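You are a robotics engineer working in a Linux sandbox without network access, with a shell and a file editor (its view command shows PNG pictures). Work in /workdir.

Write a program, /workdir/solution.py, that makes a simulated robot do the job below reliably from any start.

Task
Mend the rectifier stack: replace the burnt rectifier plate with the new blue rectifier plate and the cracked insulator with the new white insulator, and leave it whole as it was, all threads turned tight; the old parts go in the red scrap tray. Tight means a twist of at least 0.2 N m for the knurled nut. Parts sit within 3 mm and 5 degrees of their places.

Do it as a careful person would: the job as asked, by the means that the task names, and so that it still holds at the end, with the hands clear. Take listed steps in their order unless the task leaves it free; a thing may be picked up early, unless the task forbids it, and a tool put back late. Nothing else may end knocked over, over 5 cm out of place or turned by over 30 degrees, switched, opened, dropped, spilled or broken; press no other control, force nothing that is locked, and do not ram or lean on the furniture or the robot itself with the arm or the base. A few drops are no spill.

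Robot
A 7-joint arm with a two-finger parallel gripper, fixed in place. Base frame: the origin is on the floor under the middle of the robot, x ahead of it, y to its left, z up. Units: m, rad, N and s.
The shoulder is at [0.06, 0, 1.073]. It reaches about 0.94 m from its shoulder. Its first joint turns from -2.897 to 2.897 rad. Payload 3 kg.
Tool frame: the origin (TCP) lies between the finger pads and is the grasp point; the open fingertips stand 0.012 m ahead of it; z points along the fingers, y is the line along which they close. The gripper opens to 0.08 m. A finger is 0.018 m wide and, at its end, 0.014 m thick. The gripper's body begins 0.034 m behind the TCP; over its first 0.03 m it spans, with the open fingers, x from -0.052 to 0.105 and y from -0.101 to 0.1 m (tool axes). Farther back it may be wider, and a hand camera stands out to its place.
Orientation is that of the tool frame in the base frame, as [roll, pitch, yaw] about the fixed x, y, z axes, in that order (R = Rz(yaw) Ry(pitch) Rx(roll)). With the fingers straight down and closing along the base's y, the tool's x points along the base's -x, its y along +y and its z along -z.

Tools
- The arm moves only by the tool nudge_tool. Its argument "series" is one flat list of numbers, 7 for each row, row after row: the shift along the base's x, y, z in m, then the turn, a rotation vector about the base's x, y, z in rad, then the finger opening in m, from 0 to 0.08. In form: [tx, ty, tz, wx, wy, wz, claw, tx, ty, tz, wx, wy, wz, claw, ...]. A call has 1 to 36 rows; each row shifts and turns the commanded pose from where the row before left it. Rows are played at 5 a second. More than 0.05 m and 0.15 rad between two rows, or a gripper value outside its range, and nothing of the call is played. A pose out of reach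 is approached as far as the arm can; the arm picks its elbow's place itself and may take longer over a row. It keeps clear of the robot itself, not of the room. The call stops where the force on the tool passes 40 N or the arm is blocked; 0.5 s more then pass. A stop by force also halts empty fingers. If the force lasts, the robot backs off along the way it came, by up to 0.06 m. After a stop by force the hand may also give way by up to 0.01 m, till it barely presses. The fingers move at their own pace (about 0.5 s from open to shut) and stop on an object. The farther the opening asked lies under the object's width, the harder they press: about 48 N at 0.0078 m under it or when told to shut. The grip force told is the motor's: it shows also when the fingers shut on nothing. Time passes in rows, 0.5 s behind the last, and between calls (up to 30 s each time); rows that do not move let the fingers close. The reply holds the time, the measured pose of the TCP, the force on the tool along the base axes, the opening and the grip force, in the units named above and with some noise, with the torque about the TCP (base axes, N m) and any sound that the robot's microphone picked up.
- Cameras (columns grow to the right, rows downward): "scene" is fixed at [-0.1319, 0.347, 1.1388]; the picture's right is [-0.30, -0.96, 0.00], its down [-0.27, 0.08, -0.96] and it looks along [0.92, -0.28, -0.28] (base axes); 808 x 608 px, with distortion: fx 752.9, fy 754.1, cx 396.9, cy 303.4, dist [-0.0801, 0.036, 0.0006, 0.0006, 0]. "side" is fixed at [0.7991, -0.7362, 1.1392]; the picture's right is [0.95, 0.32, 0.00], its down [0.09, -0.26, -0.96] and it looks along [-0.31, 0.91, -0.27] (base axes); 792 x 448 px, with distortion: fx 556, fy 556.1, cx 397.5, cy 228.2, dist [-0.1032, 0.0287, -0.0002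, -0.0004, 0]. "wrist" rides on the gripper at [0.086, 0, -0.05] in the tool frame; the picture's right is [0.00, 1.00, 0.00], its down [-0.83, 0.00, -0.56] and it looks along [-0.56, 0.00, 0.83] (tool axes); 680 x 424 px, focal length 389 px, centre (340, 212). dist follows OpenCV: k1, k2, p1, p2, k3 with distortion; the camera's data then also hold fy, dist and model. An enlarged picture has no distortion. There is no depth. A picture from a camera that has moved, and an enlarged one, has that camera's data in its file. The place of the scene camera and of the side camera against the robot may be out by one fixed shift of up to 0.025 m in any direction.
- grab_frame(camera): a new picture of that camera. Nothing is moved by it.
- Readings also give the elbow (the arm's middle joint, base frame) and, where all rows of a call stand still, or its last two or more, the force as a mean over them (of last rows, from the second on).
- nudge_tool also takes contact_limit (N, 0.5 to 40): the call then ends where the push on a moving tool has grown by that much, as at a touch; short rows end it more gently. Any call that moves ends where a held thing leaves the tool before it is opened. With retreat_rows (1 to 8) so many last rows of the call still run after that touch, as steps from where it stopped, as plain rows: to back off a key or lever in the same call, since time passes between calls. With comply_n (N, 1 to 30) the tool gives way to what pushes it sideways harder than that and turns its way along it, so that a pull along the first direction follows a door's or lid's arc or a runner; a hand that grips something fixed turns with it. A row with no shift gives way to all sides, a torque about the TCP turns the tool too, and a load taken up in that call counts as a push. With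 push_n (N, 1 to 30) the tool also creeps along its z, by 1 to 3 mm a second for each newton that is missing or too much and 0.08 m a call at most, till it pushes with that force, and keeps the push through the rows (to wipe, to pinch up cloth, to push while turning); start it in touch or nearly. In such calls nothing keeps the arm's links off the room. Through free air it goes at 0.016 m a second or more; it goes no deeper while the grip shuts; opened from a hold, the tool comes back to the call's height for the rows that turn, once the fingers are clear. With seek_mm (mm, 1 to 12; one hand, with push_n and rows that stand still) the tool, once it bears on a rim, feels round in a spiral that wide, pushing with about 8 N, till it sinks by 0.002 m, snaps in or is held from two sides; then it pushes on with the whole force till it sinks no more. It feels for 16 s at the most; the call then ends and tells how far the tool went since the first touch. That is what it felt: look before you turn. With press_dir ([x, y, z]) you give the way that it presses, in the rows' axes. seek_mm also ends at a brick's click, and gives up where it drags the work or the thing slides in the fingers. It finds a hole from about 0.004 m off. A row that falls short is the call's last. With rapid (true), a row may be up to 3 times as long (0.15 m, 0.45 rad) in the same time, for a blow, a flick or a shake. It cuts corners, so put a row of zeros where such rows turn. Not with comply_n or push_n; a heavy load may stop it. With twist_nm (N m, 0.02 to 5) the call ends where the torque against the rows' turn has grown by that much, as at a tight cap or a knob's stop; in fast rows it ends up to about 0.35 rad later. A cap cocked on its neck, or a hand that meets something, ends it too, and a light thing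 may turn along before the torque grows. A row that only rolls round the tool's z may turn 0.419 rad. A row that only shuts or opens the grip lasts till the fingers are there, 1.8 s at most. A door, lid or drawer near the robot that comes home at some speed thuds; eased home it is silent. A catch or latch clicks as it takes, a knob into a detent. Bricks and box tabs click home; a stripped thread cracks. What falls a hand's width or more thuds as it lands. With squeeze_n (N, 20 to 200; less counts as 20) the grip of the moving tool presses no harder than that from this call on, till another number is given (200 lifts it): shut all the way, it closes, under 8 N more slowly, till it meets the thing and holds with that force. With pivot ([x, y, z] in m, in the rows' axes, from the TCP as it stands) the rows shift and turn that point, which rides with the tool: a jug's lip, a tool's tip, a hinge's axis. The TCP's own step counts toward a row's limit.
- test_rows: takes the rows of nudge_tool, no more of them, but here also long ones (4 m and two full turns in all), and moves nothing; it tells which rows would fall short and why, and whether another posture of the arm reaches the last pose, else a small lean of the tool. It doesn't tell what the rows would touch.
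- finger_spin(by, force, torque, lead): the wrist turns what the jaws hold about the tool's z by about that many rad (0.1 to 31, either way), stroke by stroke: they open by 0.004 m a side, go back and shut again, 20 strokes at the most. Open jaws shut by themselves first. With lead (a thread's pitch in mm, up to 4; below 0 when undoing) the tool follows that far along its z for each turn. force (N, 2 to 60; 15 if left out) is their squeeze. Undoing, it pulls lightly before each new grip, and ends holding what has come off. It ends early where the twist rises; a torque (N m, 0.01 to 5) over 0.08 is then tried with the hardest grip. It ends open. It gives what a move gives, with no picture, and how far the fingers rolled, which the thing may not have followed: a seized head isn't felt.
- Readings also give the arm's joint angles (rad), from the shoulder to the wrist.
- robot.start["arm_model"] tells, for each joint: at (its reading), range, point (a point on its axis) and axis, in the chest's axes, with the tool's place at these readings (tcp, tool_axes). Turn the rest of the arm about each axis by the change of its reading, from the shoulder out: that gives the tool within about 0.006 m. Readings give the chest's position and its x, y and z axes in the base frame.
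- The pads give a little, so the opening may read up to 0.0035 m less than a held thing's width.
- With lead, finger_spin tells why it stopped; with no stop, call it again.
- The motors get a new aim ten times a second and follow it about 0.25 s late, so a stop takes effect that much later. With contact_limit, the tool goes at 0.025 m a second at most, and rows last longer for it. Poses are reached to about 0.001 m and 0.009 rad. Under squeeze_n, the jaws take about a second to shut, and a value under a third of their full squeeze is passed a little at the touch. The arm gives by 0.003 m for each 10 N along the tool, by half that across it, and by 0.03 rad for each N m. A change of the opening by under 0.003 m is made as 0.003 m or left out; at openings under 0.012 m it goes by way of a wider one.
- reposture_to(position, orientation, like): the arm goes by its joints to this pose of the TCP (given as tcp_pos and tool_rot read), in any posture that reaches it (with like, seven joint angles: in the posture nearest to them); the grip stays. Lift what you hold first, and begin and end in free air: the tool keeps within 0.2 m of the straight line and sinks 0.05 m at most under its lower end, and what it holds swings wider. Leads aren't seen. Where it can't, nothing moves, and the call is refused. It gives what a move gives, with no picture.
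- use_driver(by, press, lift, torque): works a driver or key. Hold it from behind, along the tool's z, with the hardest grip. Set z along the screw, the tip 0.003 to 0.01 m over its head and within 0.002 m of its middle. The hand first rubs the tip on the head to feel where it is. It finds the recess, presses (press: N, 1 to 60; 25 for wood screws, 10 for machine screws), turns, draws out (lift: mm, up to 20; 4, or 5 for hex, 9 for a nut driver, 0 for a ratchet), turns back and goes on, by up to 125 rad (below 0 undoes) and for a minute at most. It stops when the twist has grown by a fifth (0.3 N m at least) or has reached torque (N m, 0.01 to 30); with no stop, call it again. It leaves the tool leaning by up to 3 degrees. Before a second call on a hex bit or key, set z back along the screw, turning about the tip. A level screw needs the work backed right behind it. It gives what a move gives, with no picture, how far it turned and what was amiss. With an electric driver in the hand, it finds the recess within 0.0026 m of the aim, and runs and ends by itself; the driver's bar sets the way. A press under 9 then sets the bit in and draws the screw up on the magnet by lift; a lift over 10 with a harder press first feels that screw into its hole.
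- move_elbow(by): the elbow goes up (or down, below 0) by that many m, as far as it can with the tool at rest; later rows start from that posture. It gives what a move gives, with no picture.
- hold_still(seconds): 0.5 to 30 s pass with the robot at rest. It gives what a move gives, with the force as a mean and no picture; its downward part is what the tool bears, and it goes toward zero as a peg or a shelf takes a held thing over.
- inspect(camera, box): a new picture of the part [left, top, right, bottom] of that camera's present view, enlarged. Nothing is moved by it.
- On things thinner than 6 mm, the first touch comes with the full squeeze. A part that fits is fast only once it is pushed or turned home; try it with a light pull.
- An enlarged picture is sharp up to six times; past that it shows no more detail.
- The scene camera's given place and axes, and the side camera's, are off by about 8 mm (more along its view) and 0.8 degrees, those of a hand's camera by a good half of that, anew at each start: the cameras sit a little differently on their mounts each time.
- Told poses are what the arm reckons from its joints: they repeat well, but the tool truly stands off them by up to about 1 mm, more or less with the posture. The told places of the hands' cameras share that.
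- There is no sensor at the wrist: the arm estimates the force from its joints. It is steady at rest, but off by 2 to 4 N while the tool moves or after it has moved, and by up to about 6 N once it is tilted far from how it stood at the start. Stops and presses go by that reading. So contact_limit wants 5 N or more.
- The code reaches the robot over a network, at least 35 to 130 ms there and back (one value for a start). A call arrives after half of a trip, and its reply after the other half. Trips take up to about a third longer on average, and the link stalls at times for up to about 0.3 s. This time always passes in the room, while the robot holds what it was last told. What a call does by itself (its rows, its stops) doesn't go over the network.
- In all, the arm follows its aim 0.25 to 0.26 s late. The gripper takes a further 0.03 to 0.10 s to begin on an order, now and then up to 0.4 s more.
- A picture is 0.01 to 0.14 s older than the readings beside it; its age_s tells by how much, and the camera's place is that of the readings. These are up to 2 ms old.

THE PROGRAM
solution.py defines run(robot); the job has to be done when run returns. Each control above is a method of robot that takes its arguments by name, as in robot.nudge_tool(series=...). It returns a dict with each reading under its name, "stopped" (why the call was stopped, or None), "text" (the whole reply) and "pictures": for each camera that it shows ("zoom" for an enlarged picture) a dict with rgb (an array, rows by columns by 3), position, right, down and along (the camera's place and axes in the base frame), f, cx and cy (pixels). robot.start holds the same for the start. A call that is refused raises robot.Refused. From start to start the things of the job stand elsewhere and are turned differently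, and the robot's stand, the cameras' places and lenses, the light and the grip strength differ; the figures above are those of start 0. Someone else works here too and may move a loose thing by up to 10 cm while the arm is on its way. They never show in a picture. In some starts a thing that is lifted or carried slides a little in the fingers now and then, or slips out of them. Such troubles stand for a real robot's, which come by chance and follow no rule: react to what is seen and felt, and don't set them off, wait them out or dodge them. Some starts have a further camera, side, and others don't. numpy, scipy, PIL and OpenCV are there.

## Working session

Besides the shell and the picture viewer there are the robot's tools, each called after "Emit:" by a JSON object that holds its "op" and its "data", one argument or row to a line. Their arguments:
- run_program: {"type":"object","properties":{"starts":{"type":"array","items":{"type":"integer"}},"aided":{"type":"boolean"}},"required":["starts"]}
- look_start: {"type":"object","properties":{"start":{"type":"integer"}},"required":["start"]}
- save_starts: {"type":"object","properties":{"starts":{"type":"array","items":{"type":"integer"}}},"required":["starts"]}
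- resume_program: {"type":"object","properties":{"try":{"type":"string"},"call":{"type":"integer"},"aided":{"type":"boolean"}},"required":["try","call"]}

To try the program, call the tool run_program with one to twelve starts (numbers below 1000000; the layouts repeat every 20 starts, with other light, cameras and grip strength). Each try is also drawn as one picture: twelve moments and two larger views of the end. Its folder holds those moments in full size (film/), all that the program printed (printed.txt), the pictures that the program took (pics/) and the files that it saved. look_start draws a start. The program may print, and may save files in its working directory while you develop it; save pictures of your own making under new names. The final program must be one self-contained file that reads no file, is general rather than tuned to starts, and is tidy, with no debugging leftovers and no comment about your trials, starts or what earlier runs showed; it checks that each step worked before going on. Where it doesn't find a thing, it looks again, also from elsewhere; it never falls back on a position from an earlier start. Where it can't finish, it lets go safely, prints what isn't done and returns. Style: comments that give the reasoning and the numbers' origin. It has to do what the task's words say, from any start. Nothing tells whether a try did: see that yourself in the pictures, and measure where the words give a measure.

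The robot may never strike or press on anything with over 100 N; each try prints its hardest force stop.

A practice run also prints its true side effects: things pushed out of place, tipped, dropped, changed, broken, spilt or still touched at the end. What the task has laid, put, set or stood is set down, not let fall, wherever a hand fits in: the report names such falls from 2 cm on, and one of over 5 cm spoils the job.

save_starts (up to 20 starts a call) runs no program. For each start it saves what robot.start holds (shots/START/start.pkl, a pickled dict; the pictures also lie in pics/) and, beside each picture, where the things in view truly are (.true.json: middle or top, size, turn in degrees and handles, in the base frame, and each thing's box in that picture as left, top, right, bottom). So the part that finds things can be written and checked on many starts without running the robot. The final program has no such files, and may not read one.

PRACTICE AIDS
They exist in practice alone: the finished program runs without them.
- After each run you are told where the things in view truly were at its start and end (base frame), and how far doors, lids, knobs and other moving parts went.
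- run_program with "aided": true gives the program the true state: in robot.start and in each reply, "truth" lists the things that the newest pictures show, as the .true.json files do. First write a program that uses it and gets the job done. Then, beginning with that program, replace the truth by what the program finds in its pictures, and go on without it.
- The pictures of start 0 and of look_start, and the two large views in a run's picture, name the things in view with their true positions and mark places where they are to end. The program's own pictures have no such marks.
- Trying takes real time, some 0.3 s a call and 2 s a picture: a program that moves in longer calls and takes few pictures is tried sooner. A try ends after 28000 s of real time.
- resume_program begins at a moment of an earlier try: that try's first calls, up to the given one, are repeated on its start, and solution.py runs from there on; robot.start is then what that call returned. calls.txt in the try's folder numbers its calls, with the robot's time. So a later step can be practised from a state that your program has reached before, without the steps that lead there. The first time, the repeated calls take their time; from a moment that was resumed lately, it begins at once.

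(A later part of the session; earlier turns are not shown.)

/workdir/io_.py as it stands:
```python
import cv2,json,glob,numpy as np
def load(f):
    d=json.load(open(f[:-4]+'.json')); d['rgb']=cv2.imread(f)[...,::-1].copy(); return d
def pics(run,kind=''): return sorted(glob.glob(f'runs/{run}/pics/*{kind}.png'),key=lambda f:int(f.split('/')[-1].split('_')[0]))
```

```bash
cd /workdir && sed -n 1,330p src/d_job.py
```

```text
# ------------------------------------------------------------------------------------------------
# What is where
# ------------------------------------------------------------------------------------------------

class Bench:
    """Looks at the bench and keeps what it has seen."""

    def __init__(self, robot, arm, camera):
        self.robot, self.arm, self.camera = robot, arm, camera
        teal, brass = (-0.85, 0.47), (0.13, -0.92)
        self.nut = Part("knurled nut", NUT, NUT_TOP, brass)
        self.cracked = Part("cracked insulator", INSULATOR, 111.3 * MM, (-0.04, 0.05))
        self.lug = Part("red terminal lug", SPACER, 103.3 * MM, brass)
        self.plate = Part("upper blue plate", BLUE_PLATE, PLATE_TOPS[2], teal)
        self.spacer = Part("copper spacer", SPACER, 86.3 * MM, (0.46, -0.55))
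        self.burnt = Part("burnt plate", BURNT_PLATE, PLATE_TOPS[1], (-0.03, 0.22))
        self.new_plate = Part("new blue plate", BLUE_PLATE, self.burnt.seat, teal, stacked=False)
        self.white = Part("white insulator", INSULATOR, self.cracked.seat, (-0.18, 0.24), stacked=False)
        self.parts = [self.nut, self.cracked, self.lug, self.plate, self.spacer, self.burnt,
                      self.new_plate, self.white]
        self.stud = None  # where the stud's axis meets the bench top
        self.yaw = None  # the direction from the unit's front to its back
        self.lug_turn = None  # the lug's yaw against the unit's, as it was found
        self.leaflet = None  # a point on it and its normal
        self.tray = None  # its middle and yaw
        self.wood = None  # the bench top's hue
        self.overview = None  # the newest picture of the whole place

    @property
    def clear(self):
        """The TCP's height at which the longest held part, the nut, passes over the stud even after
        it has slid down to the fingertips."""
        return self.stud[2] + STUD_TOP + FINGERTIP + NUT.height + 5 * MM

    def travel(self, pos, yaw, lean=0.0):
        """Goes to a pose at or above the clear height, rising straight up first."""
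        if self.arm.pos[2] < self.clear - 3 * MM:
            self.arm.shift(UP * (self.clear - self.arm.pos[2]))
        self.arm.go(self.arm.within_reach(pos, yaw, lean), yaw, lean)

    def look_down_on(self, point, yaw):
        """A picture centred on point from shoulder height, which is above all on the bench. The
        camera is 0.086 m behind and 0.05 m above the TCP and looks 0.68 m ahead for each m down."""
        height = self.arm.shoulder[2]
        pos = at_height(point + heading(yaw) * (0.086 - 0.68 * (height + 0.05 - point[2])), height)
        if self.stud is None:
            self.arm.go(self.arm.within_reach(pos, yaw), yaw)
        else:
            self.travel(pos, yaw)
        return self.camera.look()

    # ---- The first survey

    def glimpses(self):
        """Wide pictures that may show the stack: the fixed cameras', then a sweep of the hand's."""
        for name in self.robot.start["pictures"]:
            if name != "wrist":
                yield View(self.robot.grab_frame(camera=name)["pictures"][name])
        for bearing in (0.0, 0.8, -0.8):
            self.arm.go(self.arm.shoulder + 0.45 * heading(bearing), bearing)
            yield self.camera.look()

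    def survey(self):
        for glimpse in self.glimpses():
            try:
                views = self.measure_stack(glimpse)
                break
            except Mishap as mishap:
                print(f"Looking for the stack again: {mishap}.")
        else:
            raise Unfinished("the rectifier stack was not found")
        # The bench top is what most of the ground round the unit shows.
        ground = level_grid(self.stud - 0.08 * heading(self.yaw), 0.13, 5 * MM)
        self.wood = np.median(np.vstack([v.sample(v.tints, ground)[v.shows(ground)] for v in views[:2]]), 0)[:2]
        dbg("wood", self.wood)  #DBG
        self.locate_tray()
        for part in (self.new_plate, self.white):
            self.search(part)

    def measure_stack(self, glimpse):
        """Closes in on the stack from a wide picture, calibrates the hand camera on the way and
        measures the unit. Returns the hand's wide views."""
        guess, likeness = spot_stack(glimpse)
        dbg("glimpse", guess, likeness)  #DBG
        if likeness < 0.4:
            raise Mishap("nothing in the picture looks like it")
        line = glimpse.place, guess
        views, pixels = [], []
        for turn in (-0.2, 0.8):
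            view = self.look_down_on(guess, self.arm.bearing(guess) + turn)
            guess, likeness = spot_stack(view, line)
            dbg("spot", guess, likeness)  #DBG
            if likeness < 0.4:
                raise Mishap("the hand camera does not show it")
            views.append(view)
            pixels.append(view.project(guess))

        def nut_by_sketch():
            plate, miss = meet([v.place for v in views[:2]], [v.rays(p) for v, p in zip(views, pixels)])
            dbg("sketch", plate, miss)  #DBG
            if miss > 0.015:
                raise Mishap("two pictures show it in different places")
            return plate + UP * (NUT_TOP - PLATE_TOPS[-1])

        # Turning the hand shows the mount's sideways error, leaning it the error along the fingers.
        top, close_ups = nut_by_sketch(), []
        for turn, lean in ((2.0, 0.3), (1.2, 0.0), (0.4, -0.35), (-0.5, 0.0)):
            yaw = self.arm.bearing(top) + turn
            pos = top + 0.085 * UP + 0.13 * lean * heading(yaw)
            self.arm.go(self.arm.within_reach(pos, yaw, lean), yaw, lean)
            views.append(self.camera.look())
            close_ups.append(self.camera.zoom(top - 0.015 * UP, 0.05))
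        marks = []
        for reach in (0.012, 0.005):
            self.camera.mount, features = calibrate([view.picture for view in views], marks)
            views, close_ups = ([View(v.picture, self.camera.mount) for v in some] for some in (views, close_ups))
            fits = [fit_level(view, NUT, top if marks else nut_by_sketch(), reach) for view in close_ups]
            marks = [(view.picture, view.project(point)) for view, (point, _) in zip(close_ups, fits)]
            top, miss = meet([v.place for v in close_ups], [p - v.place for v, (p, _) in zip(close_ups, fits)])
            dbg("nut", top, miss * 1e3, [f[1] for f in fits])  #DBG
            if miss > 3 * MM or np.median([match for _, match in fits]) < SEEN:
                raise Mishap("the nut does not show clearly")
        self.stud = top - NUT_TOP * UP
        self.yaw, match = fit_yaw(views, (UNIT_BASE, TRANSFORMER), self.stud)
        dbg("unit yaw", np.degrees(self.yaw), match)  #DBG
        self.lug.yaw, match = fit_yaw(close_ups, (LUG_SLEEVE, LUG_NECK), self.stud + self.lug.seat * UP)
        dbg("lug yaw", np.degrees(self.lug.yaw), match)  #DBG
        self.lug_turn = wrap(self.lug.yaw - self.yaw)
        # The leaflet's drawings give most of the features that lie above the bench.
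        self.leaflet = find_slope(features[(features[:, 2] > self.stud[2] + 0.01) & (apart(features, top) < 0.35)])
        dbg("leaflet", self.leaflet and (facing(self.yaw) @ self.leaflet[1], (self.stud - self.leaflet[0]) @ self.leaflet[1]))  #DBG
        return views

    # ---- Finding things again

    def vantages(self):
        """Pictures of the place round the unit: from its front, then from further and further aside."""
        for right, back, turn in ((0, -0.05, 0), (-0.15, -0.03, 0.3), (0.15, -0.03, -0.3), (-0.1, -0.2, 0),
                                  (0.15, -0.2, 0), (-0.05, 0.03, -1.2), (0.05, 0.03, 1.2)):
            view = self.look_down_on(self.stud + [right, back, 0] @ facing(self.yaw), self.yaw + turn)
            if not (right or turn):
                self.overview = view
            yield view

    def locate_tray(self):
        for view in self.vantages():
            tray = find_tray(view, self.stud, self.wood)
            if tray:
                self.tray = tray
                dbg("tray at", self.tray[0], np.degrees(self.tray[1]))  #DBG
                return
        raise Unfinished("the red scrap tray was not found")

    def visit_stack(self):
        """Measures the stud's place anew, since the unit stands loose, and returns the close-up.
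        From 2 cm beyond the stud and 4.5 cm above it, the camera sees it past any held part."""
        for wide in (False, True, True):
            if wide:
                view = self.look_down_on(self.stud, self.yaw)
                plate, _ = max((fit_level(view, PLATE_RIM, self.stud + z * UP, 0.12) for z in PLATE_TOPS),
                               key=lambda found: found[1])
                self.yaw, _ = fit_yaw([view], (UNIT_BASE, TRANSFORMER), at_height(plate, self.stud[2]))
            else:
                plate = self.stud
            tip = at_height(plate, self.stud[2] + STUD_TOP)
            self.travel(tip + 0.02 * heading(self.yaw) + 0.045 * UP, self.yaw)
            view = self.camera.zoom(tip - 0.018 * UP, 0.042)
            axis, match = max((fit_level(view, PLATE_RIM, at_height(tip, self.stud[2] + z), 0.03)
                               for z in PLATE_TOPS), key=lambda found: found[1])
            dbg("stack plate", (axis - self.stud) * 1e3, match)  #DBG
            # Stray arcs match a bare rim by up to 0.4, the whole rim by over 0.5.
            if match > 0.45 and apart(axis, tip) < 8 * MM:
                tip, match = fit_level(view, STUD_END, at_height(axis, tip[2]))
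                dbg("stack tip", (tip - self.stud) * 1e3, match)  #DBG
                self.stud = at_height(tip if match > SEEN and apart(tip, axis) < MM and not self.nut.stacked else axis, self.stud[2])
                return view
        raise Unfinished("the stack is no longer to be seen")

    def on_stud(self, part, view):
        """The part's top if the close-up shows it on the stud, at its seat or higher, else None.
        The camera looks at a slant, so with the axis known the picture gives the height."""
        aside = np.arange(-0.6, 0.7, 0.3)[:, None] * MM * facing(self.yaw)[0]
        heights = np.arange(part.seat - 2 * MM, STUD_TOP + part.shape.height + MM, 0.25 * MM)
        top, _ = max((best_outline(view, part.shape, self.stud + z * UP + aside) for z in heights),
                     key=lambda found: found[1])
        top, match = fit_level(view, part.shape, top)
        dbg("on stud", part.name, (top - self.stud - part.seat * UP) * 1e3, match, self.hue(view, part.shape, top))  #DBG
        part.stacked = match > SEEN
        if part.stacked and part is self.lug:
            part.yaw, match = fit_yaw([view], (LUG_SLEEVE, LUG_NECK), top)
            dbg("lug yaw", np.degrees(part.yaw), match)  #DBG
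        return top if part.stacked else None

    def hue(self, view, shape, top):
        """The colour of a part's top, 3 mm inside its rim, against that of the bench."""
        ring = top + (shape.radius - 3 * MM) * heading(np.linspace(0, 2 * np.pi, 48))
        return np.median(view.sample(view.tints, ring[None])[0], 0)[:2] - self.wood

    def confirm(self, part, guess):
        """Whether a close-up from where the hand is shows the part lying near guess; notes its place."""
        view = self.camera.zoom(guess, 0.045)
        guess = view.slide_to(guess, self.ground(guess) + part.shape.height)
        top, match = fit_level(view, part.shape, guess, 0.02)
        dbg("confirm", part.name, top, (top - guess) * 1e3, match, self.hue(view, part.shape, top))  #DBG
        if match < SEEN or not self.may_be(part, view, top):
            return False
        part.top = top
        if part is self.lug:
            part.yaw, match = fit_yaw([view], (LUG_SLEEVE, LUG_NECK), top)
            dbg("lug yaw", np.degrees(part.yaw), match)  #DBG
        return True

    def may_be(self, part, view, top):
        """Whether a ring there has the part's colour and is neither another part nor a drawing."""
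        taken = any(apart(other.top, top) < 0.012 for other in self.loose(but=part))
        drawn = self.leaflet and (top - self.leaflet[0]) @ self.leaflet[1] < 0
        return not (taken or drawn) and np.linalg.norm(self.hue(view, part.shape, top) - part.hue) < 0.55

    def search(self, part):
        part.top = None
        for view in self.vantages():
            rings = find_rings(view, part.shape, self.stud + part.shape.height * UP, 0.35)
            for guess in [ring for ring in rings[:40] if self.may_be(part, view, ring)][:3]:
                if self.confirm(part, guess):
                    return
        raise Unfinished(f"the {part.name} was not found")

    def not_in_tray(self):
        """Those of the old parts that a new look does not show in the tray."""
        self.locate_tray()
        for part in (self.cracked, self.burnt):
            self.travel(at_height(part.top - 0.03 * heading(self.yaw), self.clear), self.yaw)
            if not self.confirm(part, part.top):
                self.search(part)
            if beside(TRAY_FLOOR, facing(self.tray[1]) @ (part.top - self.tray[0])) > 0:
                yield part

    # ---- Room for the hand

    def loose(self, but=None):
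        return [part for part in self.parts if part.top is not None and part is not but]

    def ground(self, point):
        """The height of what a part at that place lies on."""
        supports = [(self.stud, self.yaw, box) for box in (UNIT_BASE, TRANSFORMER, COIL)] + [(*self.tray, TRAY_FLOOR)]
        return self.stud[2] + max([box[4] for origin, yaw, box in supports
                                   if beside(box, facing(yaw) @ (point - origin)) < 0], default=0.0)

    def obstacles(self, part):
        """What the hand must keep off while it handles the part: origin, yaw and boxes of each."""
        yield self.stud, self.yaw, [UNIT_BASE, TRANSFORMER, COIL] + ([] if part.stacked else [PLATES, STUD])
        yield *self.tray, TRAY_WALLS
        for other in self.loose(but=part):
            r = other.shape.radius
            if other is self.lug:
                yield other.top, other.yaw, [(-r, r, LUG_SLEEVE[2], r, 0)]
            else:
                yield other.top, self.tray[1], [(-r, r, -r / 2, r / 2, 0), (-r / 2, r / 2, -r, r, 0),
                                                (-0.8 * r, 0.8 * r, -0.8 * r, 0.8 * r, 0)]

    def room(self, points, part):
        """The least distance from each set of points to the things on the bench. Heights are known
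        about four times as well as places, so a gap above a thing counts fourfold."""
        gaps = np.where(points[..., 2] < self.stud[2] - MM, -np.inf, np.inf)
        if self.leaflet:
            gaps = np.minimum(gaps, (points - self.leaflet[0]) @ self.leaflet[1])
        for origin, yaw, boxes in self.obstacles(part):
            local = (points - origin) @ facing(yaw).T
            for box in boxes:
                gaps = np.minimum(gaps, np.maximum(beside(box, local), 4 * (local[..., 2] - box[4])))
        return gaps.min(-1)

    def bare(self, view, spots, radius):
        """For each spot, whether the picture shows nothing but bench top within radius of it."""
        disc = level_grid(np.zeros(3), radius, 4 * MM)
        points = spots[:, None] + disc[apart(disc, 0) <= radius]
        wooden = np.linalg.norm(view.sample(view.tints, points)[..., :2] - self.wood, axis=-1) < 0.25
        return (wooden & view.shows(points)).mean(1) > 0.98


# ------------------------------------------------------------------------------------------------
# The job
# ------------------------------------------------------------------------------------------------

# The burnt plate's disc lies 47 mm under the stud's end, more than the fingers are long. Leaning by
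# 35 degrees takes the palm past the stud.
DEEP_LEAN = 0.61
LEANS = DEEP_LEAN * np.array([-0.5, 0, 0.5, 1, 1.25])
TWIST = 0.3  # N m: the task's 0.2 and the torque reading's error


def grip_offset(shape, yaw, lean):
    """From the top of a part to the TCP that grips it. The fingers' middle line passes through the
    part's axis 2 mm under its top, and their lowest corner stays 1 mm above its foot."""
    depth = min(shape.height - MM, 12 * MM) - 2 * MM
    beyond = (depth - 5.5 * MM * abs(np.sin(lean))) / np.cos(lean)  # a fingertip is 11 mm wide
    return hand(yaw, lean).apply(UP) * (beyond - FINGERTIP) - 2 * MM * UP


class Job:
    def __init__(self, robot):
        self.arm = Arm(robot)
        self.camera = HandCamera(robot, self.arm)
        self.bench = bench = Bench(robot, self.arm, self.camera)
        self.lean = 0.0  # of the hand, when the part in it is level
        self.held = None  # the top of that part in the tool's axes
        self.moves = [(bench.nut, self.park), (bench.cracked, self.scrap), (bench.lug, self.park),
                      (bench.plate, self.park), (bench.spacer, self.park), (bench.burnt, self.scrap)]
        self.moves += [(part, self.stack) for part in (bench.new_plate, bench.spacer, bench.plate, bench.lug,
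                                                       bench.white, bench.nut)]

    def mend(self):
        if self.bench.stud is None:  #DBG
            self.bench.survey()  #DEDENT
        while self.moves:
            checkpoint(self)  #DBG
            self.move(*self.moves[0])
            self.moves.pop(0)
            if not self.moves:
                self.moves = [(part, self.scrap) for part in self.bench.not_in_tray()]
        self.bench.look_down_on(self.bench.stud, self.bench.yaw)  # leaves the hand well clear

    def move(self, part, put):
        for _ in range(8):
            try:
                self.pick(part, put)
                if put != self.stack or not self.lean:
                    return put(part)
                self.park(part)  # it lay too cramped for an upright grip
            except Mishap as mishap:
```

```bash
cd /workdir && sed -n 330,620p src/d_job.py; cat src/dbg.py; cat build.py; cat t14.py
```

```text
            except Mishap as mishap:
                print(f"Trying the {part.name} again: {mishap}.")
                self.free_hand(part)
        raise Unfinished(f"the {part.name} could not be put in its place")

    def free_hand(self, part):
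        """After a mishap: a part that is still held is set down, and the hand rises."""
        if self.arm.held_width and not part.stacked:
            try:
                self.park(part)
            except Mishap as mishap:
                print(f"While setting the {part.name} down: {mishap}.")
        self.let_go(part)

    def let_go(self, part):
        self.arm.open(max(2 * part.shape.radius, self.arm.reading["grip_width"]) + 6 * MM)
        if part.stacked:
            self.arm.feel_to(self.bench.clear, step=5 * MM)
        else:
            self.arm.shift(UP * max(self.bench.clear - self.arm.pos[2], 0), step=0.02)

    def give_up(self):
        """Says what is left to do, and lowers a part that is still held onto whatever is below it."""
        for part, put in self.moves:
            print(f"Not done: {put.__name__} the {part.name}.")
        if self.arm.held_width:
            with suppress(Mishap):
                self.arm.feel_to(self.bench.stud[2], step=5 * MM)
            self.let_go(self.moves[0][0])

    # ---- Taking a part

    def find(self, part):
        """The part's top: where it was last seen, else on the stud, else anywhere round the unit."""
        bench = self.bench
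        if part.top is not None:
            bench.travel(at_height(part.top, bench.clear), self.grip_pose(part, part.top, 0.0)[0])
            if bench.confirm(part, part.top):
                return part.top
        else:
            top = bench.on_stud(part, bench.visit_stack())
            if part.stacked:
                return top
        bench.search(part)
        return part.top

    def grip_pose(self, part, top, wanted_lean):
        """The yaw and lean with the most room for the hand (12 mm are plenty), and near the usual
        ones. The fingers stay clear of the lug's tab while it points within 0.55 rad of the camera."""
        usual, span = (part.yaw, 0.55) if part is self.bench.lug else (self.bench.yaw, np.pi)
        points = hand_points(2 * part.shape.radius + 12 * MM)
        options = []
        for turn, lean in itertools.product(np.linspace(-span, span, 49), [wanted_lean] if part.stacked else LEANS):
            yaw = usual + turn
            pos = top + grip_offset(part.shape, yaw, lean)
            if self.arm.reaches(pos, yaw, lean):
                room = self.bench.room(pos + hand(yaw, lean).apply(points), part)
                if room > 2 * MM:
                    options.append((min(room, 12 * MM) - MM * abs(turn) - 12 * MM * abs(lean - wanted_lean), yaw, lean))
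        if not options:
            raise Unfinished(f"the hand cannot get at the {part.name}")
        dbg("grip pose", part.name, max(options)[0] * 1e3, wrap(max(options)[1] - usual), max(options)[2])  #DBG
        return max(options)[1:]

    def pick(self, part, put):
        arm, bench = self.arm, self.bench
        lean = 0.0
        if put == self.scrap:
            bench.locate_tray()
            lean = self.scrap_lean(part)
        top = self.find(part)
        if part.stacked and top[2] + grip_offset(part.shape, 0, 0)[2] + PALM < bench.stud[2] + STUD_TOP - 2 * MM:
            lean = DEEP_LEAN
        yaw, self.lean = self.grip_pose(part, top, lean)
        offset = grip_offset(part.shape, yaw, self.lean)
        arm.claw = 2 * part.shape.radius + 12 * MM
        bench.travel(at_height(top + offset, bench.clear + (0.01 if part.stacked else 0)), yaw, self.lean)
        if not part.stacked:
            # A last look from close by, in case it was moved while the arm was on its way.
            arm.go(top + offset + 0.045 * UP, yaw, self.lean)
            if not bench.confirm(part, top) or apart(part.top, top) > 4 * MM:
                raise Mishap("it is no longer where it was")
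            top = part.top
            arm.go(top + offset + 0.015 * UP, yaw, self.lean)
        pos = top + offset
        arm.feel_to(pos[2] + 4 * MM, over=pos, step=4 * MM)
        arm.feel_to(pos[2], over=pos)
        if arm.pos[2] > pos[2] + 2.5 * MM:
            raise Mishap("something is in the fingers' way")
        arm.centre(pos, 0.6 * MM)
        if part is bench.nut and part.stacked:
            self.unscrew()
            top = arm.pos - offset
        arm.grip(2 * part.shape.radius)
        self.held = arm.rot.inv().apply(top - arm.pos)
        part.top = None
        if part.stacked and not arm.feel_to(bench.clear, step=5 * MM):
            raise Mishap("it jams on the stud")
        part.stacked = False

    def check_hold(self, part):
        """Measures how the part lies in the fingers. Its height is known best from the grip; only
        where the picture disagrees with that has it slid, and height and tilt are fitted too."""
        arm = self.arm
        guess = arm.pos + arm.rot.apply(self.held)
        view = self.camera.zoom(guess, 0.034 if part is self.bench.lug else 0.024)
        top, match = fit_level(view, part.shape, guess, 3 * MM)
        free_top, tilt, free_match = fit_held(view, part.shape, guess, arm.rot.apply([0, 1, 0]))
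        dbg("in hand", part.name, facing(arm.yaw) @ (top - guess) * 1e3, match, facing(arm.yaw) @ (free_top - guess) * 1e3, "tilt", np.degrees(tilt), free_match)  #DBG
        if abs((top - guess) @ heading(arm.yaw)) > 1.2 * MM or match < max(SEEN, free_match - 0.12):
            if free_match < SEEN or np.linalg.norm(free_top - guess) > 4 * MM or abs(tilt) > 0.1:
                raise Mishap("it has shifted in the fingers")
            top, self.lean = free_top, arm.lean - tilt
        self.held = arm.rot.inv().apply(top - arm.pos)
        if part is self.bench.lug:
            part.yaw, match = fit_yaw([view], (LUG_SLEEVE, LUG_NECK), top)
            dbg("lug yaw in hand", np.degrees(wrap(part.yaw - arm.yaw)), match)  #DBG

    # ---- Laying a part aside

    def set_down(self, part, top, yaw):
        """Lowers the held part until it bears, lets go and looks whether it lies there."""
        arm = self.arm
        pos = top + grip_offset(part.shape, yaw, self.lean)
        self.bench.travel(at_height(pos, self.bench.clear), yaw, self.lean)
        arm.go(pos + 0.035 * UP, yaw, self.lean)  # still above the tray's rim and any loose part
        if arm.feel_to(pos[2] + 6 * MM, over=pos, step=5 * MM):
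            arm.feel_to(pos[2] - 5 * MM)
        if arm.pos[2] > pos[2] + FINGERTIP:  # more than it can have slid down in the fingers
            raise Mishap("something is in the way under it")
        part.top = top
        self.let_go(part)
        if not self.bench.confirm(part, top):
            raise Mishap("it does not lie where it was set down")

    def park(self, part):
        """Sets the part down on bare bench near the unit, with room to take it up again."""
        arm, bench = self.arm, self.bench
        radius = max(part.shape.radius, -LUG_SLEEVE[2] if part is bench.lug else 0) + 0.015
        yaw = arm.yaw if self.lean or part is bench.nut else bench.yaw
        offset = part.shape.height * UP + grip_offset(part.shape, yaw, self.lean)
        rim = radius * heading(np.linspace(0, 2 * np.pi, 24))
        points = np.vstack([offset + hand(yaw, self.lean).apply(hand_points(2 * part.shape.radius + 12 * MM)), rim, rim / 2])
        for view in itertools.chain([bench.overview], bench.vantages()):
            spots = level_grid(bench.stud, 0.26, 0.01).reshape(-1, 3)
            spots = spots[bench.bare(view, spots, radius + 0.01) & arm.reaches(spots + offset, yaw, self.lean)]
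            spots = spots[bench.room(spots[:, None] + points, part) > 0.012]
            if len(spots):
                spot = spots[apart(spots, bench.stud).argmin()]
                dbg("park", part.name, facing(bench.yaw) @ (spot - bench.stud), len(spots))  #DBG
                # A leaning hand has to go beyond the spot to see it past the part.
                bench.travel(at_height(spot + offset + 0.1 * self.lean * heading(yaw), bench.clear), yaw, self.lean)
                if bench.bare(self.camera.look(), spot[None], radius)[0]:
                    return self.set_down(part, spot + part.shape.height * UP, yaw)
        raise Unfinished(f"there is no free place for the {part.name}")

    def tray_place(self, part, lean, keep_free=None):
        """The place in the tray with the most room round the part and the hand (12 mm are plenty):
        that room, the part's top and the hand's yaw. keep_free are points wanted for a later part."""
        arm, bench = self.arm, self.bench
        middle, tray_yaw = bench.tray
        spots = level_grid(np.zeros(3), TRAY_FLOOR[3], 6 * MM).reshape(-1, 3)
        spots = spots[beside(TRAY_FLOOR, spots) < -part.shape.radius - 5 * MM]
        spots = middle + spots @ facing(tray_yaw) + (TRAY_FLOOR[4] + part.shape.height) * UP
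        rim = part.shape.radius * heading(np.linspace(0, 2 * np.pi, 24))
        carried = replace(part, stacked=False)
        best = -np.inf, None, None
        for yaw in bench.yaw + np.radians(sorted(range(-180, 180, 15), key=abs)):
            offset = grip_offset(part.shape, yaw, lean)
            tops = spots[arm.reaches(spots + offset, yaw, lean)]
            if len(tops):
                points = np.vstack([offset + hand(yaw, lean).apply(hand_points(2 * part.shape.radius + 6 * MM)), rim, rim / 2])
                room = bench.room(tops[:, None] + points, carried)
                if keep_free is not None:
                    room = np.minimum(room, apart(tops[:, None], keep_free).min(1) - part.shape.radius - 3 * MM)
                if min(room.max(), 12 * MM) > best[0]:
                    best = min(room.max(), 12 * MM), tops[room.argmax()], yaw
        dbg("tray place", part.name, lean, best[0] * 1e3, best[1] is not None and (facing(bench.yaw) @ (best[1] - middle) * 1e3, wrap(best[2] - bench.yaw)))  #DBG
        return best

    def wanted_later(self, part):
        """What the burnt plate and the fingers round it will cover in the tray, if it is still to come."""
        burnt = self.bench.burnt
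        if part is burnt or not burnt.stacked:
            return None
        _, top, yaw = self.tray_place(burnt, DEEP_LEAN)
        if top is None:
            return None
        grid = level_grid(np.zeros(3), 0.05, 4 * MM).reshape(-1, 3)
        return top + grid[(apart(grid, 0) < burnt.shape.radius) | (abs(grid[:, 1]) < 0.013)] @ facing(yaw)

    def scrap_lean(self, part):
        """The least lean that leaves good room in the tray; a leaning hand reaches further."""
        keep_free = self.wanted_later(part)
        return max((0.0, DEEP_LEAN / 2, DEEP_LEAN), key=lambda lean: self.tray_place(part, lean, keep_free)[0] - 4 * MM * lean)

    def scrap(self, part):
        room, top, yaw = self.tray_place(part, self.lean, self.wanted_later(part))
        if room < MM:
            room, top, yaw = self.tray_place(part, self.lean)
        if room < 0:
            raise Mishap("the hand finds no room in the tray")
        self.set_down(part, top, yaw)

    # ---- Building the stack

    def stack(self, part):
        arm, bench = self.arm, self.bench
        bench.visit_stack()
        for _ in range(2):
            self.check_hold(part)
            yaw = arm.yaw + wrap(bench.yaw + bench.lug_turn - part.yaw) if part is bench.lug else bench.yaw
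            seated = bench.stud + part.seat * UP - hand(yaw, self.lean).apply(self.held)  # the TCP's place
            if abs(wrap(yaw - arm.yaw)) < 0.05:
                break
            arm.go(arm.pos, yaw, self.lean)
        # The TCP's heights with the part's foot at the stud's two steps.
        at_tip = seated[2] + STUD_TOP - part.seat + part.shape.height
        at_sleeve = at_tip - STUD_END.height
        arm.go(at_height(seated, at_tip + 12 * MM), yaw, self.lean)
        if not arm.feel_to(at_tip + 2 * MM, over=seated, stage=5 * MM):
            raise Mishap("it meets the stud too early")
        if part is bench.nut:
            self.screw_on(seated)
        else:
            self.slide_on(seated, at_sleeve)
        part.stacked = True
        self.let_go(part)
        top = bench.on_stud(part, bench.visit_stack())
        if top is None or top[2] > bench.stud[2] + part.seat + 1.8 * MM:
            raise Mishap("it does not sit in its place")
        if part is bench.lug and abs(wrap(bench.yaw + bench.lug_turn - part.yaw)) > np.radians(2.5):
            raise Mishap("its tab does not point the way it did")

    def slide_on(self, seated, at_sleeve):
        arm = self.arm
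        lowest = max(seated[2] - 3 * MM, self.bench.stud[2] + STUD_TOP - PALM + MM)
        arm.feel_to(at_sleeve + 1.5 * MM, over=seated, stage=4.4 * MM)
        arm.centre(seated, 0.45 * MM)
        if not arm.feel_to(at_sleeve - 4 * MM):
            self.camera.zoom(arm.pos, 0.024)  #DBG
            arm.play([np.zeros(6)] * 3, push_n=6, seek_mm=2)
            if arm.pos[2] > at_sleeve - 1.5 * MM:
                raise Mishap("it does not go onto the stud")
        if arm.pos[2] > lowest + 7 * MM:
            arm.feel_to(lowest + 6 * MM, step=3 * MM)
        arm.feel_to(lowest)

    # ---- The nut

    def unscrew(self):
        """Turns the nut off; the fingers only stay shut once it has come off its thread."""
        turned = 0.0
        while turned < 1.5 * NUT_TURNS * TURN:
            turned += max(self.arm.spin(-2 * TURN), 1.0)
            if self.arm.reading["grip_width"] < 2 * NUT.radius + MM:
                return
        raise Mishap("it does not come off its thread")

    def screw_on(self, seated):
        """Sets the nut on the stud's end, where its plain hub holds it, and turns it tight. The last
        stretches are short, as fingers that slip round it for long walk the loose unit away."""
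        arm = self.arm
        started = seated[2] + NUT_TURNS * PITCH + 2.5 * MM
        arm.centre(seated, 0.45 * MM)
        arm.feel_to(seated[2], step=MM)
        if arm.pos[2] > started:
            arm.play([np.zeros(6)] * 3, push_n=6, seek_mm=2)
            if arm.pos[2] > started:
                raise Mishap("it does not go onto the stud")
        self.bench.nut.stacked = True
        dbg("nut left", (arm.pos[2] - seated[2]) * 1e3)  #DBG
        left, reached = NUT_TURNS * TURN, 0
        while reached < 2:  # tight is the full twist twice running
            if left < -1.5 * TURN:
                raise Mishap(f"it does not take a twist of {TWIST} N m")
            left -= max(arm.spin(np.clip(left - TURN / 4, TURN / 3, 2 * TURN), torque=TWIST), 1.0)
            reached = reached + 1 if "torque asked" in (arm.reading["stopped"] or "") else 0
            truth(self, "nut", "red t")  #DBG


def run(robot):
    job = Job(robot)
    try:
        job.mend()
        print("The stack is mended and both old parts lie in the scrap tray.")
    except (Unfinished, Mishap, robot.Refused) as trouble:
        print(f"Stopped: {trouble}.")
        job.give_up()


# ---- development only
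import time as _time, pickle as _pickle, base64 as _b64, zlib as _zlib, io as _io
_T0 = _time.time()
_LOG = None
_print = print
def print(*a, flush=False):
    if _LOG: _print(*a, file=_LOG, flush=True)
    if not (_LOG and flush): _print(*a)
cv2.setNumThreads(1)
def _f(x):
    if isinstance(x, (float, np.floating)): return ('%.4f' if abs(x) < 1.2 else '%.2f') % x
    if isinstance(x, np.ndarray) and x.ndim == 1: return '[' + ' '.join(('%.4f' if abs(x).max() < 1.2 else '%.2f') % v for v in x) + ']'
    if isinstance(x, (list, tuple, np.ndarray)): return '[' + ' '.join(_f(v) for v in x) + ']'
    return str(x)
def dbg(*a): print('  #', *[_f(x) for x in a], flush=True)
class _Log:
    def __init__(s, robot): s.r = robot; s.n = 0; s.start = robot.start; s.Refused = robot.Refused; s.aided = 'truth' in robot.start
    def __getattr__(s, name):
        def call(**k):
            if _time.time() - _T0 > 60 * _MINUTES: raise _Stop
            r = getattr(s.r, name)(**k); s.n += 1
            if name == 'finger_spin':
                k = {'by': round(k['by'], 1)}
                if 'fingers rolled' not in r: print('KEYS', list(r)); r['fingers rolled'] = float(r['text'].split('fingers rolled:')[1].split()[0])
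            if 'tcp_pos' in r:
                rows = np.reshape(k.pop('series', np.zeros(7)), (-1, 7)); d = rows.sum(0)
                extra = [l[:150] for l in r['text'].split('\n') if l.split(':')[0] not in ('t', 'tcp_pos', 'tool_rot', 'force', 'torque', 'grip_width', 'finger_force', 'joint angles', 'elbow', 'chest position', 'chest axes', "joints allow a turn about the tool's z of", 'mean force')]
                extra = ' | '.join(extra).replace('the force on the tool changed by as much as was asked', 'TOUCH').split('; the commanded')[0]
                print('>%d t%.0f/%.0f %dr d(%.1f %.1f %.1f) w%.2f %s-> (%.1f %.1f %.1f) r(%.3f %.3f %.3f) F(%.0f %.0f %.1f) T%.2f g%.1f/%.0f %s' % (
                    s.n, r['t'], _time.time() - _T0, len(rows), *(d[:3] * 1e3), d[5], ''.join('%s=%s ' % (a[:5], b) for a, b in k.items()), *(np.array(r['tcp_pos']) * 1e3),
                    wrap(r['tool_rot'][0] - np.pi), *r['tool_rot'][1:], *r['force'], r['torque'][2], r['grip_width'] * 1e3, r['finger_force'], extra), flush=True)
            else: print('>%d %s' % (s.n, name), flush=True)
            return r
        return call
def truth(job, *names):
    if job.arm.robot.aided:
        T = job.arm.robot.grab_frame(camera='scene')['truth']; T = T['things'] if isinstance(T, dict) else T
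        dbg('TRUE', [(t['name'], t.get('centre'), t.get('yaw'), t.get('tilt')) for t in T if any(n in t['name'] for n in names)])
class _P(_pickle.Pickler):
    def persistent_id(s, o):
        if isinstance(o, _Log): return 'robot'
        for k, v in globals().items():
            if v is o and (isinstance(o, Shape) or (isinstance(o, type) and o.__module__ == __name__)): return k
class _U(_pickle.Unpickler):
    def persistent_load(s, k): return s.robot if k == 'robot' else globals()[k]
class _Stop(Exception): pass
def checkpoint(job):
    n = job.arm.robot.n
    for k in ('tints', 'edges'): job.bench.overview.__dict__.pop(k, None)
    b = _io.BytesIO(); _P(b).dump((job.arm, job.camera, job.bench, [(p, m.__name__) for p, m in job.moves]))
    open('state_%d.pkl' % n, 'wb').write(b.getvalue())
    print('=== call', n, [(p.name, m.__name__) for p, m in job.moves[:1]], flush=True)
    if len(job.moves) <= _LEFT: raise _Stop
_run = run
def run(robot):
    global _LOG
    _LOG = open('log.txt', 'w')
    robot = _Log(robot)
    if _STATE:
        u = _U(_io.BytesIO(_zlib.decompress(_b64.b64decode(_STATE)))); u.robot = robot; st = u.load(); robot.n = _CALL
        robot.start = dict(robot.start)
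        def init(job, robot):
            job.arm, job.camera, job.bench, moves = st; job.lean = 0.0
            job.moves = [(p, getattr(job, m)) for p, m in moves]
        Job.__init__ = init
    try: _run(robot)
    except _Stop: print('STOP')
"""build.py final | dev [left=N] [state=run:call]"""
import sys,base64,zlib,glob,re
src=''.join(open(f).read() for f in sorted(glob.glob('/workdir/src/[a-e]_*.py')))
opt=dict(a.split('=') for a in sys.argv[2:])
if sys.argv[1]=='final':
    out=[]
    for l in src.split('\n'):
        if l.endswith('#DBG'): continue
        if l.endswith('#DEDENT'): l=l[4:-len('  #DEDENT')]
        out.append(l)
    src='\n'.join(out)
else:
    src+=open('/workdir/src/dbg.py').read()
    st,call='',0
    if 'state' in opt:
        run,call=opt['state'].split(':'); st=base64.b64encode(zlib.compress(open(f'/workdir/runs/{run}/state_{call}.pkl','rb').read())).decode()
    src+=f"_MINUTES={opt.get('min',85)}\n_LEFT={opt.get('left',-1)}\n_CALL={call}\n_STATE={st!r}\n"
if 'exp' in opt: src+=open(opt['exp']).read()
open(opt.get('out','/workdir/solution.py'),'w').write(src)
compile(src,'s','exec'); print(len(src.split('\n')),'lines')
from S import *
import S as M, pickle, json, glob, time
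M.dbg=lambda *a:None
class R: pass
def setup(s):
    r=R(); r.start=pickle.load(open(f'shots/{s}/start.pkl','rb')); j=Job(r); b=j.bench; T=[]
    for k in (s,s+20,s+40):
      for f in glob.glob(f'shots/{k}/pics/*.true.json'):
        d=json.load(open(f)); T+=d['things'] if isinstance(d,dict) else d
    g=lambda n,f=lambda t:1:[t for t in T if t['name']==n and f(t)][0]
    n=g('knurled nut'); b.stud=at_height(n['centre'],.74); b.yaw=np.radians(n['yaw']+90); t=g('scrap'); b.tray=at_height(t['top'],.74),np.radians(t['yaw']+90)
    nn=np.array([0,-.866,.5])@facing(b.yaw); b.leaflet=b.stud-.069*nn,nn
    b.new_plate.top=at_height(g('blue rectifier plate',lambda t:t['centre'][2]<.75)['centre'],.749); b.white.top=at_height(g('white insulator')['centre'],.748)
    return j,b
if __name__=='__main__':
  for s in range(20):
    j,b=setup(s); o='%2d'%s; t0=time.time()
    for p in (b.cracked,b.burnt):
        lean=j.scrap_lean(p) if p is b.cracked else DEEP_LEAN
        y,_=j.grip_pose(p,b.stud+p.seat*UP,lean)
        room,top,yaw=j.tray_place(p,lean,j.wanted_later(p)); p.top=top; p.stacked=False
        o+=' | l%.1f y%.1f room %.0f at %s y%.1f'%(lean,wrap(y-b.yaw),room*1e3,np.round(facing(b.yaw)@(top-b.tray[0])*1e3)[:2],wrap(yaw-b.yaw))
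    for p in (b.new_plate,b.white):
        y,l=j.grip_pose(p,p.top,0.); o+=' | y%.1f l%.1f'%(wrap(y-b.yaw),l); p.top=None
    print(o,'%.0fs'%(time.time()-t0))
```

```bash
cd /workdir && cat ed.py lg.sh rp.py mont.py && ls runs | tail -30
```

```text
def sub(f,*pairs):
    p='/workdir/src/'+f; s=open(p).read()
    for a,b in zip(pairs[::2],pairs[1::2]):
        if '…' in a:
            a0,a1=a.split('…'); assert s.count(a0)==1,(s.count(a0),a0); i=s.index(a0); j=s.index(a1,i+len(a0)); s=s[:i]+b+s[j:]
        else:
            assert s.count(a)==1,(s.count(a),a); s=s.replace(a,b)
    open(p,'w').write(s)
#!/bin/bash
# lg.sh run [from-pattern] [to-pattern]
f=runs/$1/log.txt; [ -f $f ] || f=runs/$1/printed.txt
awk "/${2:-.}/,/${3:-ZZZZ}/" $f | grep -v "inspect$\|grab_frame$" | sed 's/stops so far: [0-9]*, the hardest at [0-9]* N//; s/ r([^)]*)//; s/ w-\?0.00//; s/conta=6 //; s/ t[0-9]*\/[0-9]*//; s/stopped in row/row/; s/d(0.0 0.0 0.0) //' | cut -c1-${W:-170}
from S import *
from io_ import *
from mont import mont
import re,os
np.set_printoptions(precision=2,suppress=True,linewidth=160)
def logtext(run):
    f=f'runs/{run}/log.txt'; return open(f if os.path.exists(f) else f'runs/{run}/printed.txt').read()
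def nums(s): return np.array(re.findall(r'-?\d+\.?\d*',s),float)
class Shot:
    @property
    def view(s): return View(load(s.file),s.mount)
def shots(run):
    t=logtext(run); m=re.findall(r'mount \[([^\]]*)\]',t); m=nums(m[-1])*1e-3 if m else np.zeros(6)
    n=re.findall(r'# nut \[([^\]]*)\]',t); stud=nums(n[-1])-NUT_TOP*UP if n else None
    w=re.findall(r'# wood \[([^\]]*)\]',t)
    F=iter([f for f in pics(run) if '/000_' not in f]); out=[]; pos=rot=None; cur=None; step=''
    for l in t.split('\n'):
        if l[:3]=='===': step=l
        if l[:1]=='>':
            cur=None
            if l.endswith(('inspect','grab_frame')):
                cur=Shot(); cur.file=next(F,None); cur.mount=m; cur.pos=pos; cur.rot=rot; cur.notes=''; cur.call=int(l[1:].split()[0]); cur.stud=stud; cur.step=step; cur.wood=nums(w[0]) if w else None; cur.run=run
                if cur.file: out.append(cur)
            else:
                g=re.search(r'-> \(([^)]*)\) r\(([^)]*)\)',l); pos=nums(g[1])*1e-3; rot=Rotation.from_euler('xyz',nums(g[2])+[np.pi,0,0])
        elif cur: cur.notes+=l+'\n'
    return out
def draw(v,shape,top,tilt=Rotation.identity(),im=None):
    im=v.rgb[...,::-1].copy() if im is None else im
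    for u in v.project(top+outline(v,shape,top,tilt)[0]): cv2.circle(im,tuple(np.round(u).astype(int)),1,(0,255,0),-1)
    return im
import cv2,sys,numpy as np,os
def mont(files,out,cols=2,w=680,h=424,labels=None):
    ims=[]
    for i,f in enumerate(files):
        im=cv2.imread(f) if isinstance(f,str) else f
        s=min(w/im.shape[1],h/im.shape[0]); im=cv2.resize(im,None,fx=s,fy=s,interpolation=cv2.INTER_AREA if s<1 else cv2.INTER_CUBIC)
        c=np.zeros((h,w,3),np.uint8); c[:min(h,im.shape[0]),:min(w,im.shape[1])]=im[:h,:w]
        lab=labels[i] if labels else (os.path.basename(f) if isinstance(f,str) else str(i))
        cv2.putText(c,lab,(4,14),0,.45,(0,255,255),1); ims.append(c)
    while len(ims)%cols: ims.append(np.zeros((h,w,3),np.uint8))
    cv2.imwrite(out,np.vstack([np.hstack(ims[i:i+cols]) for i in range(0,len(ims),cols)]))
if __name__=='__main__':
    mont(sys.argv[5:],sys.argv[1],int(sys.argv[2]),int(sys.argv[3]),int(sys.argv[4]))
002_start0
003_start0
004_start0
005_start0
005_start1
008_start0
008_start1
008_start11
008_start5
008_start6
008_start7
009_start1
009_start11
010_start0
010_start1
010_start13
010_start18
010_start2
010_start3
010_start6
010_start7
011_start13
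012_start18
013_start0
013_start18
013_start7
```

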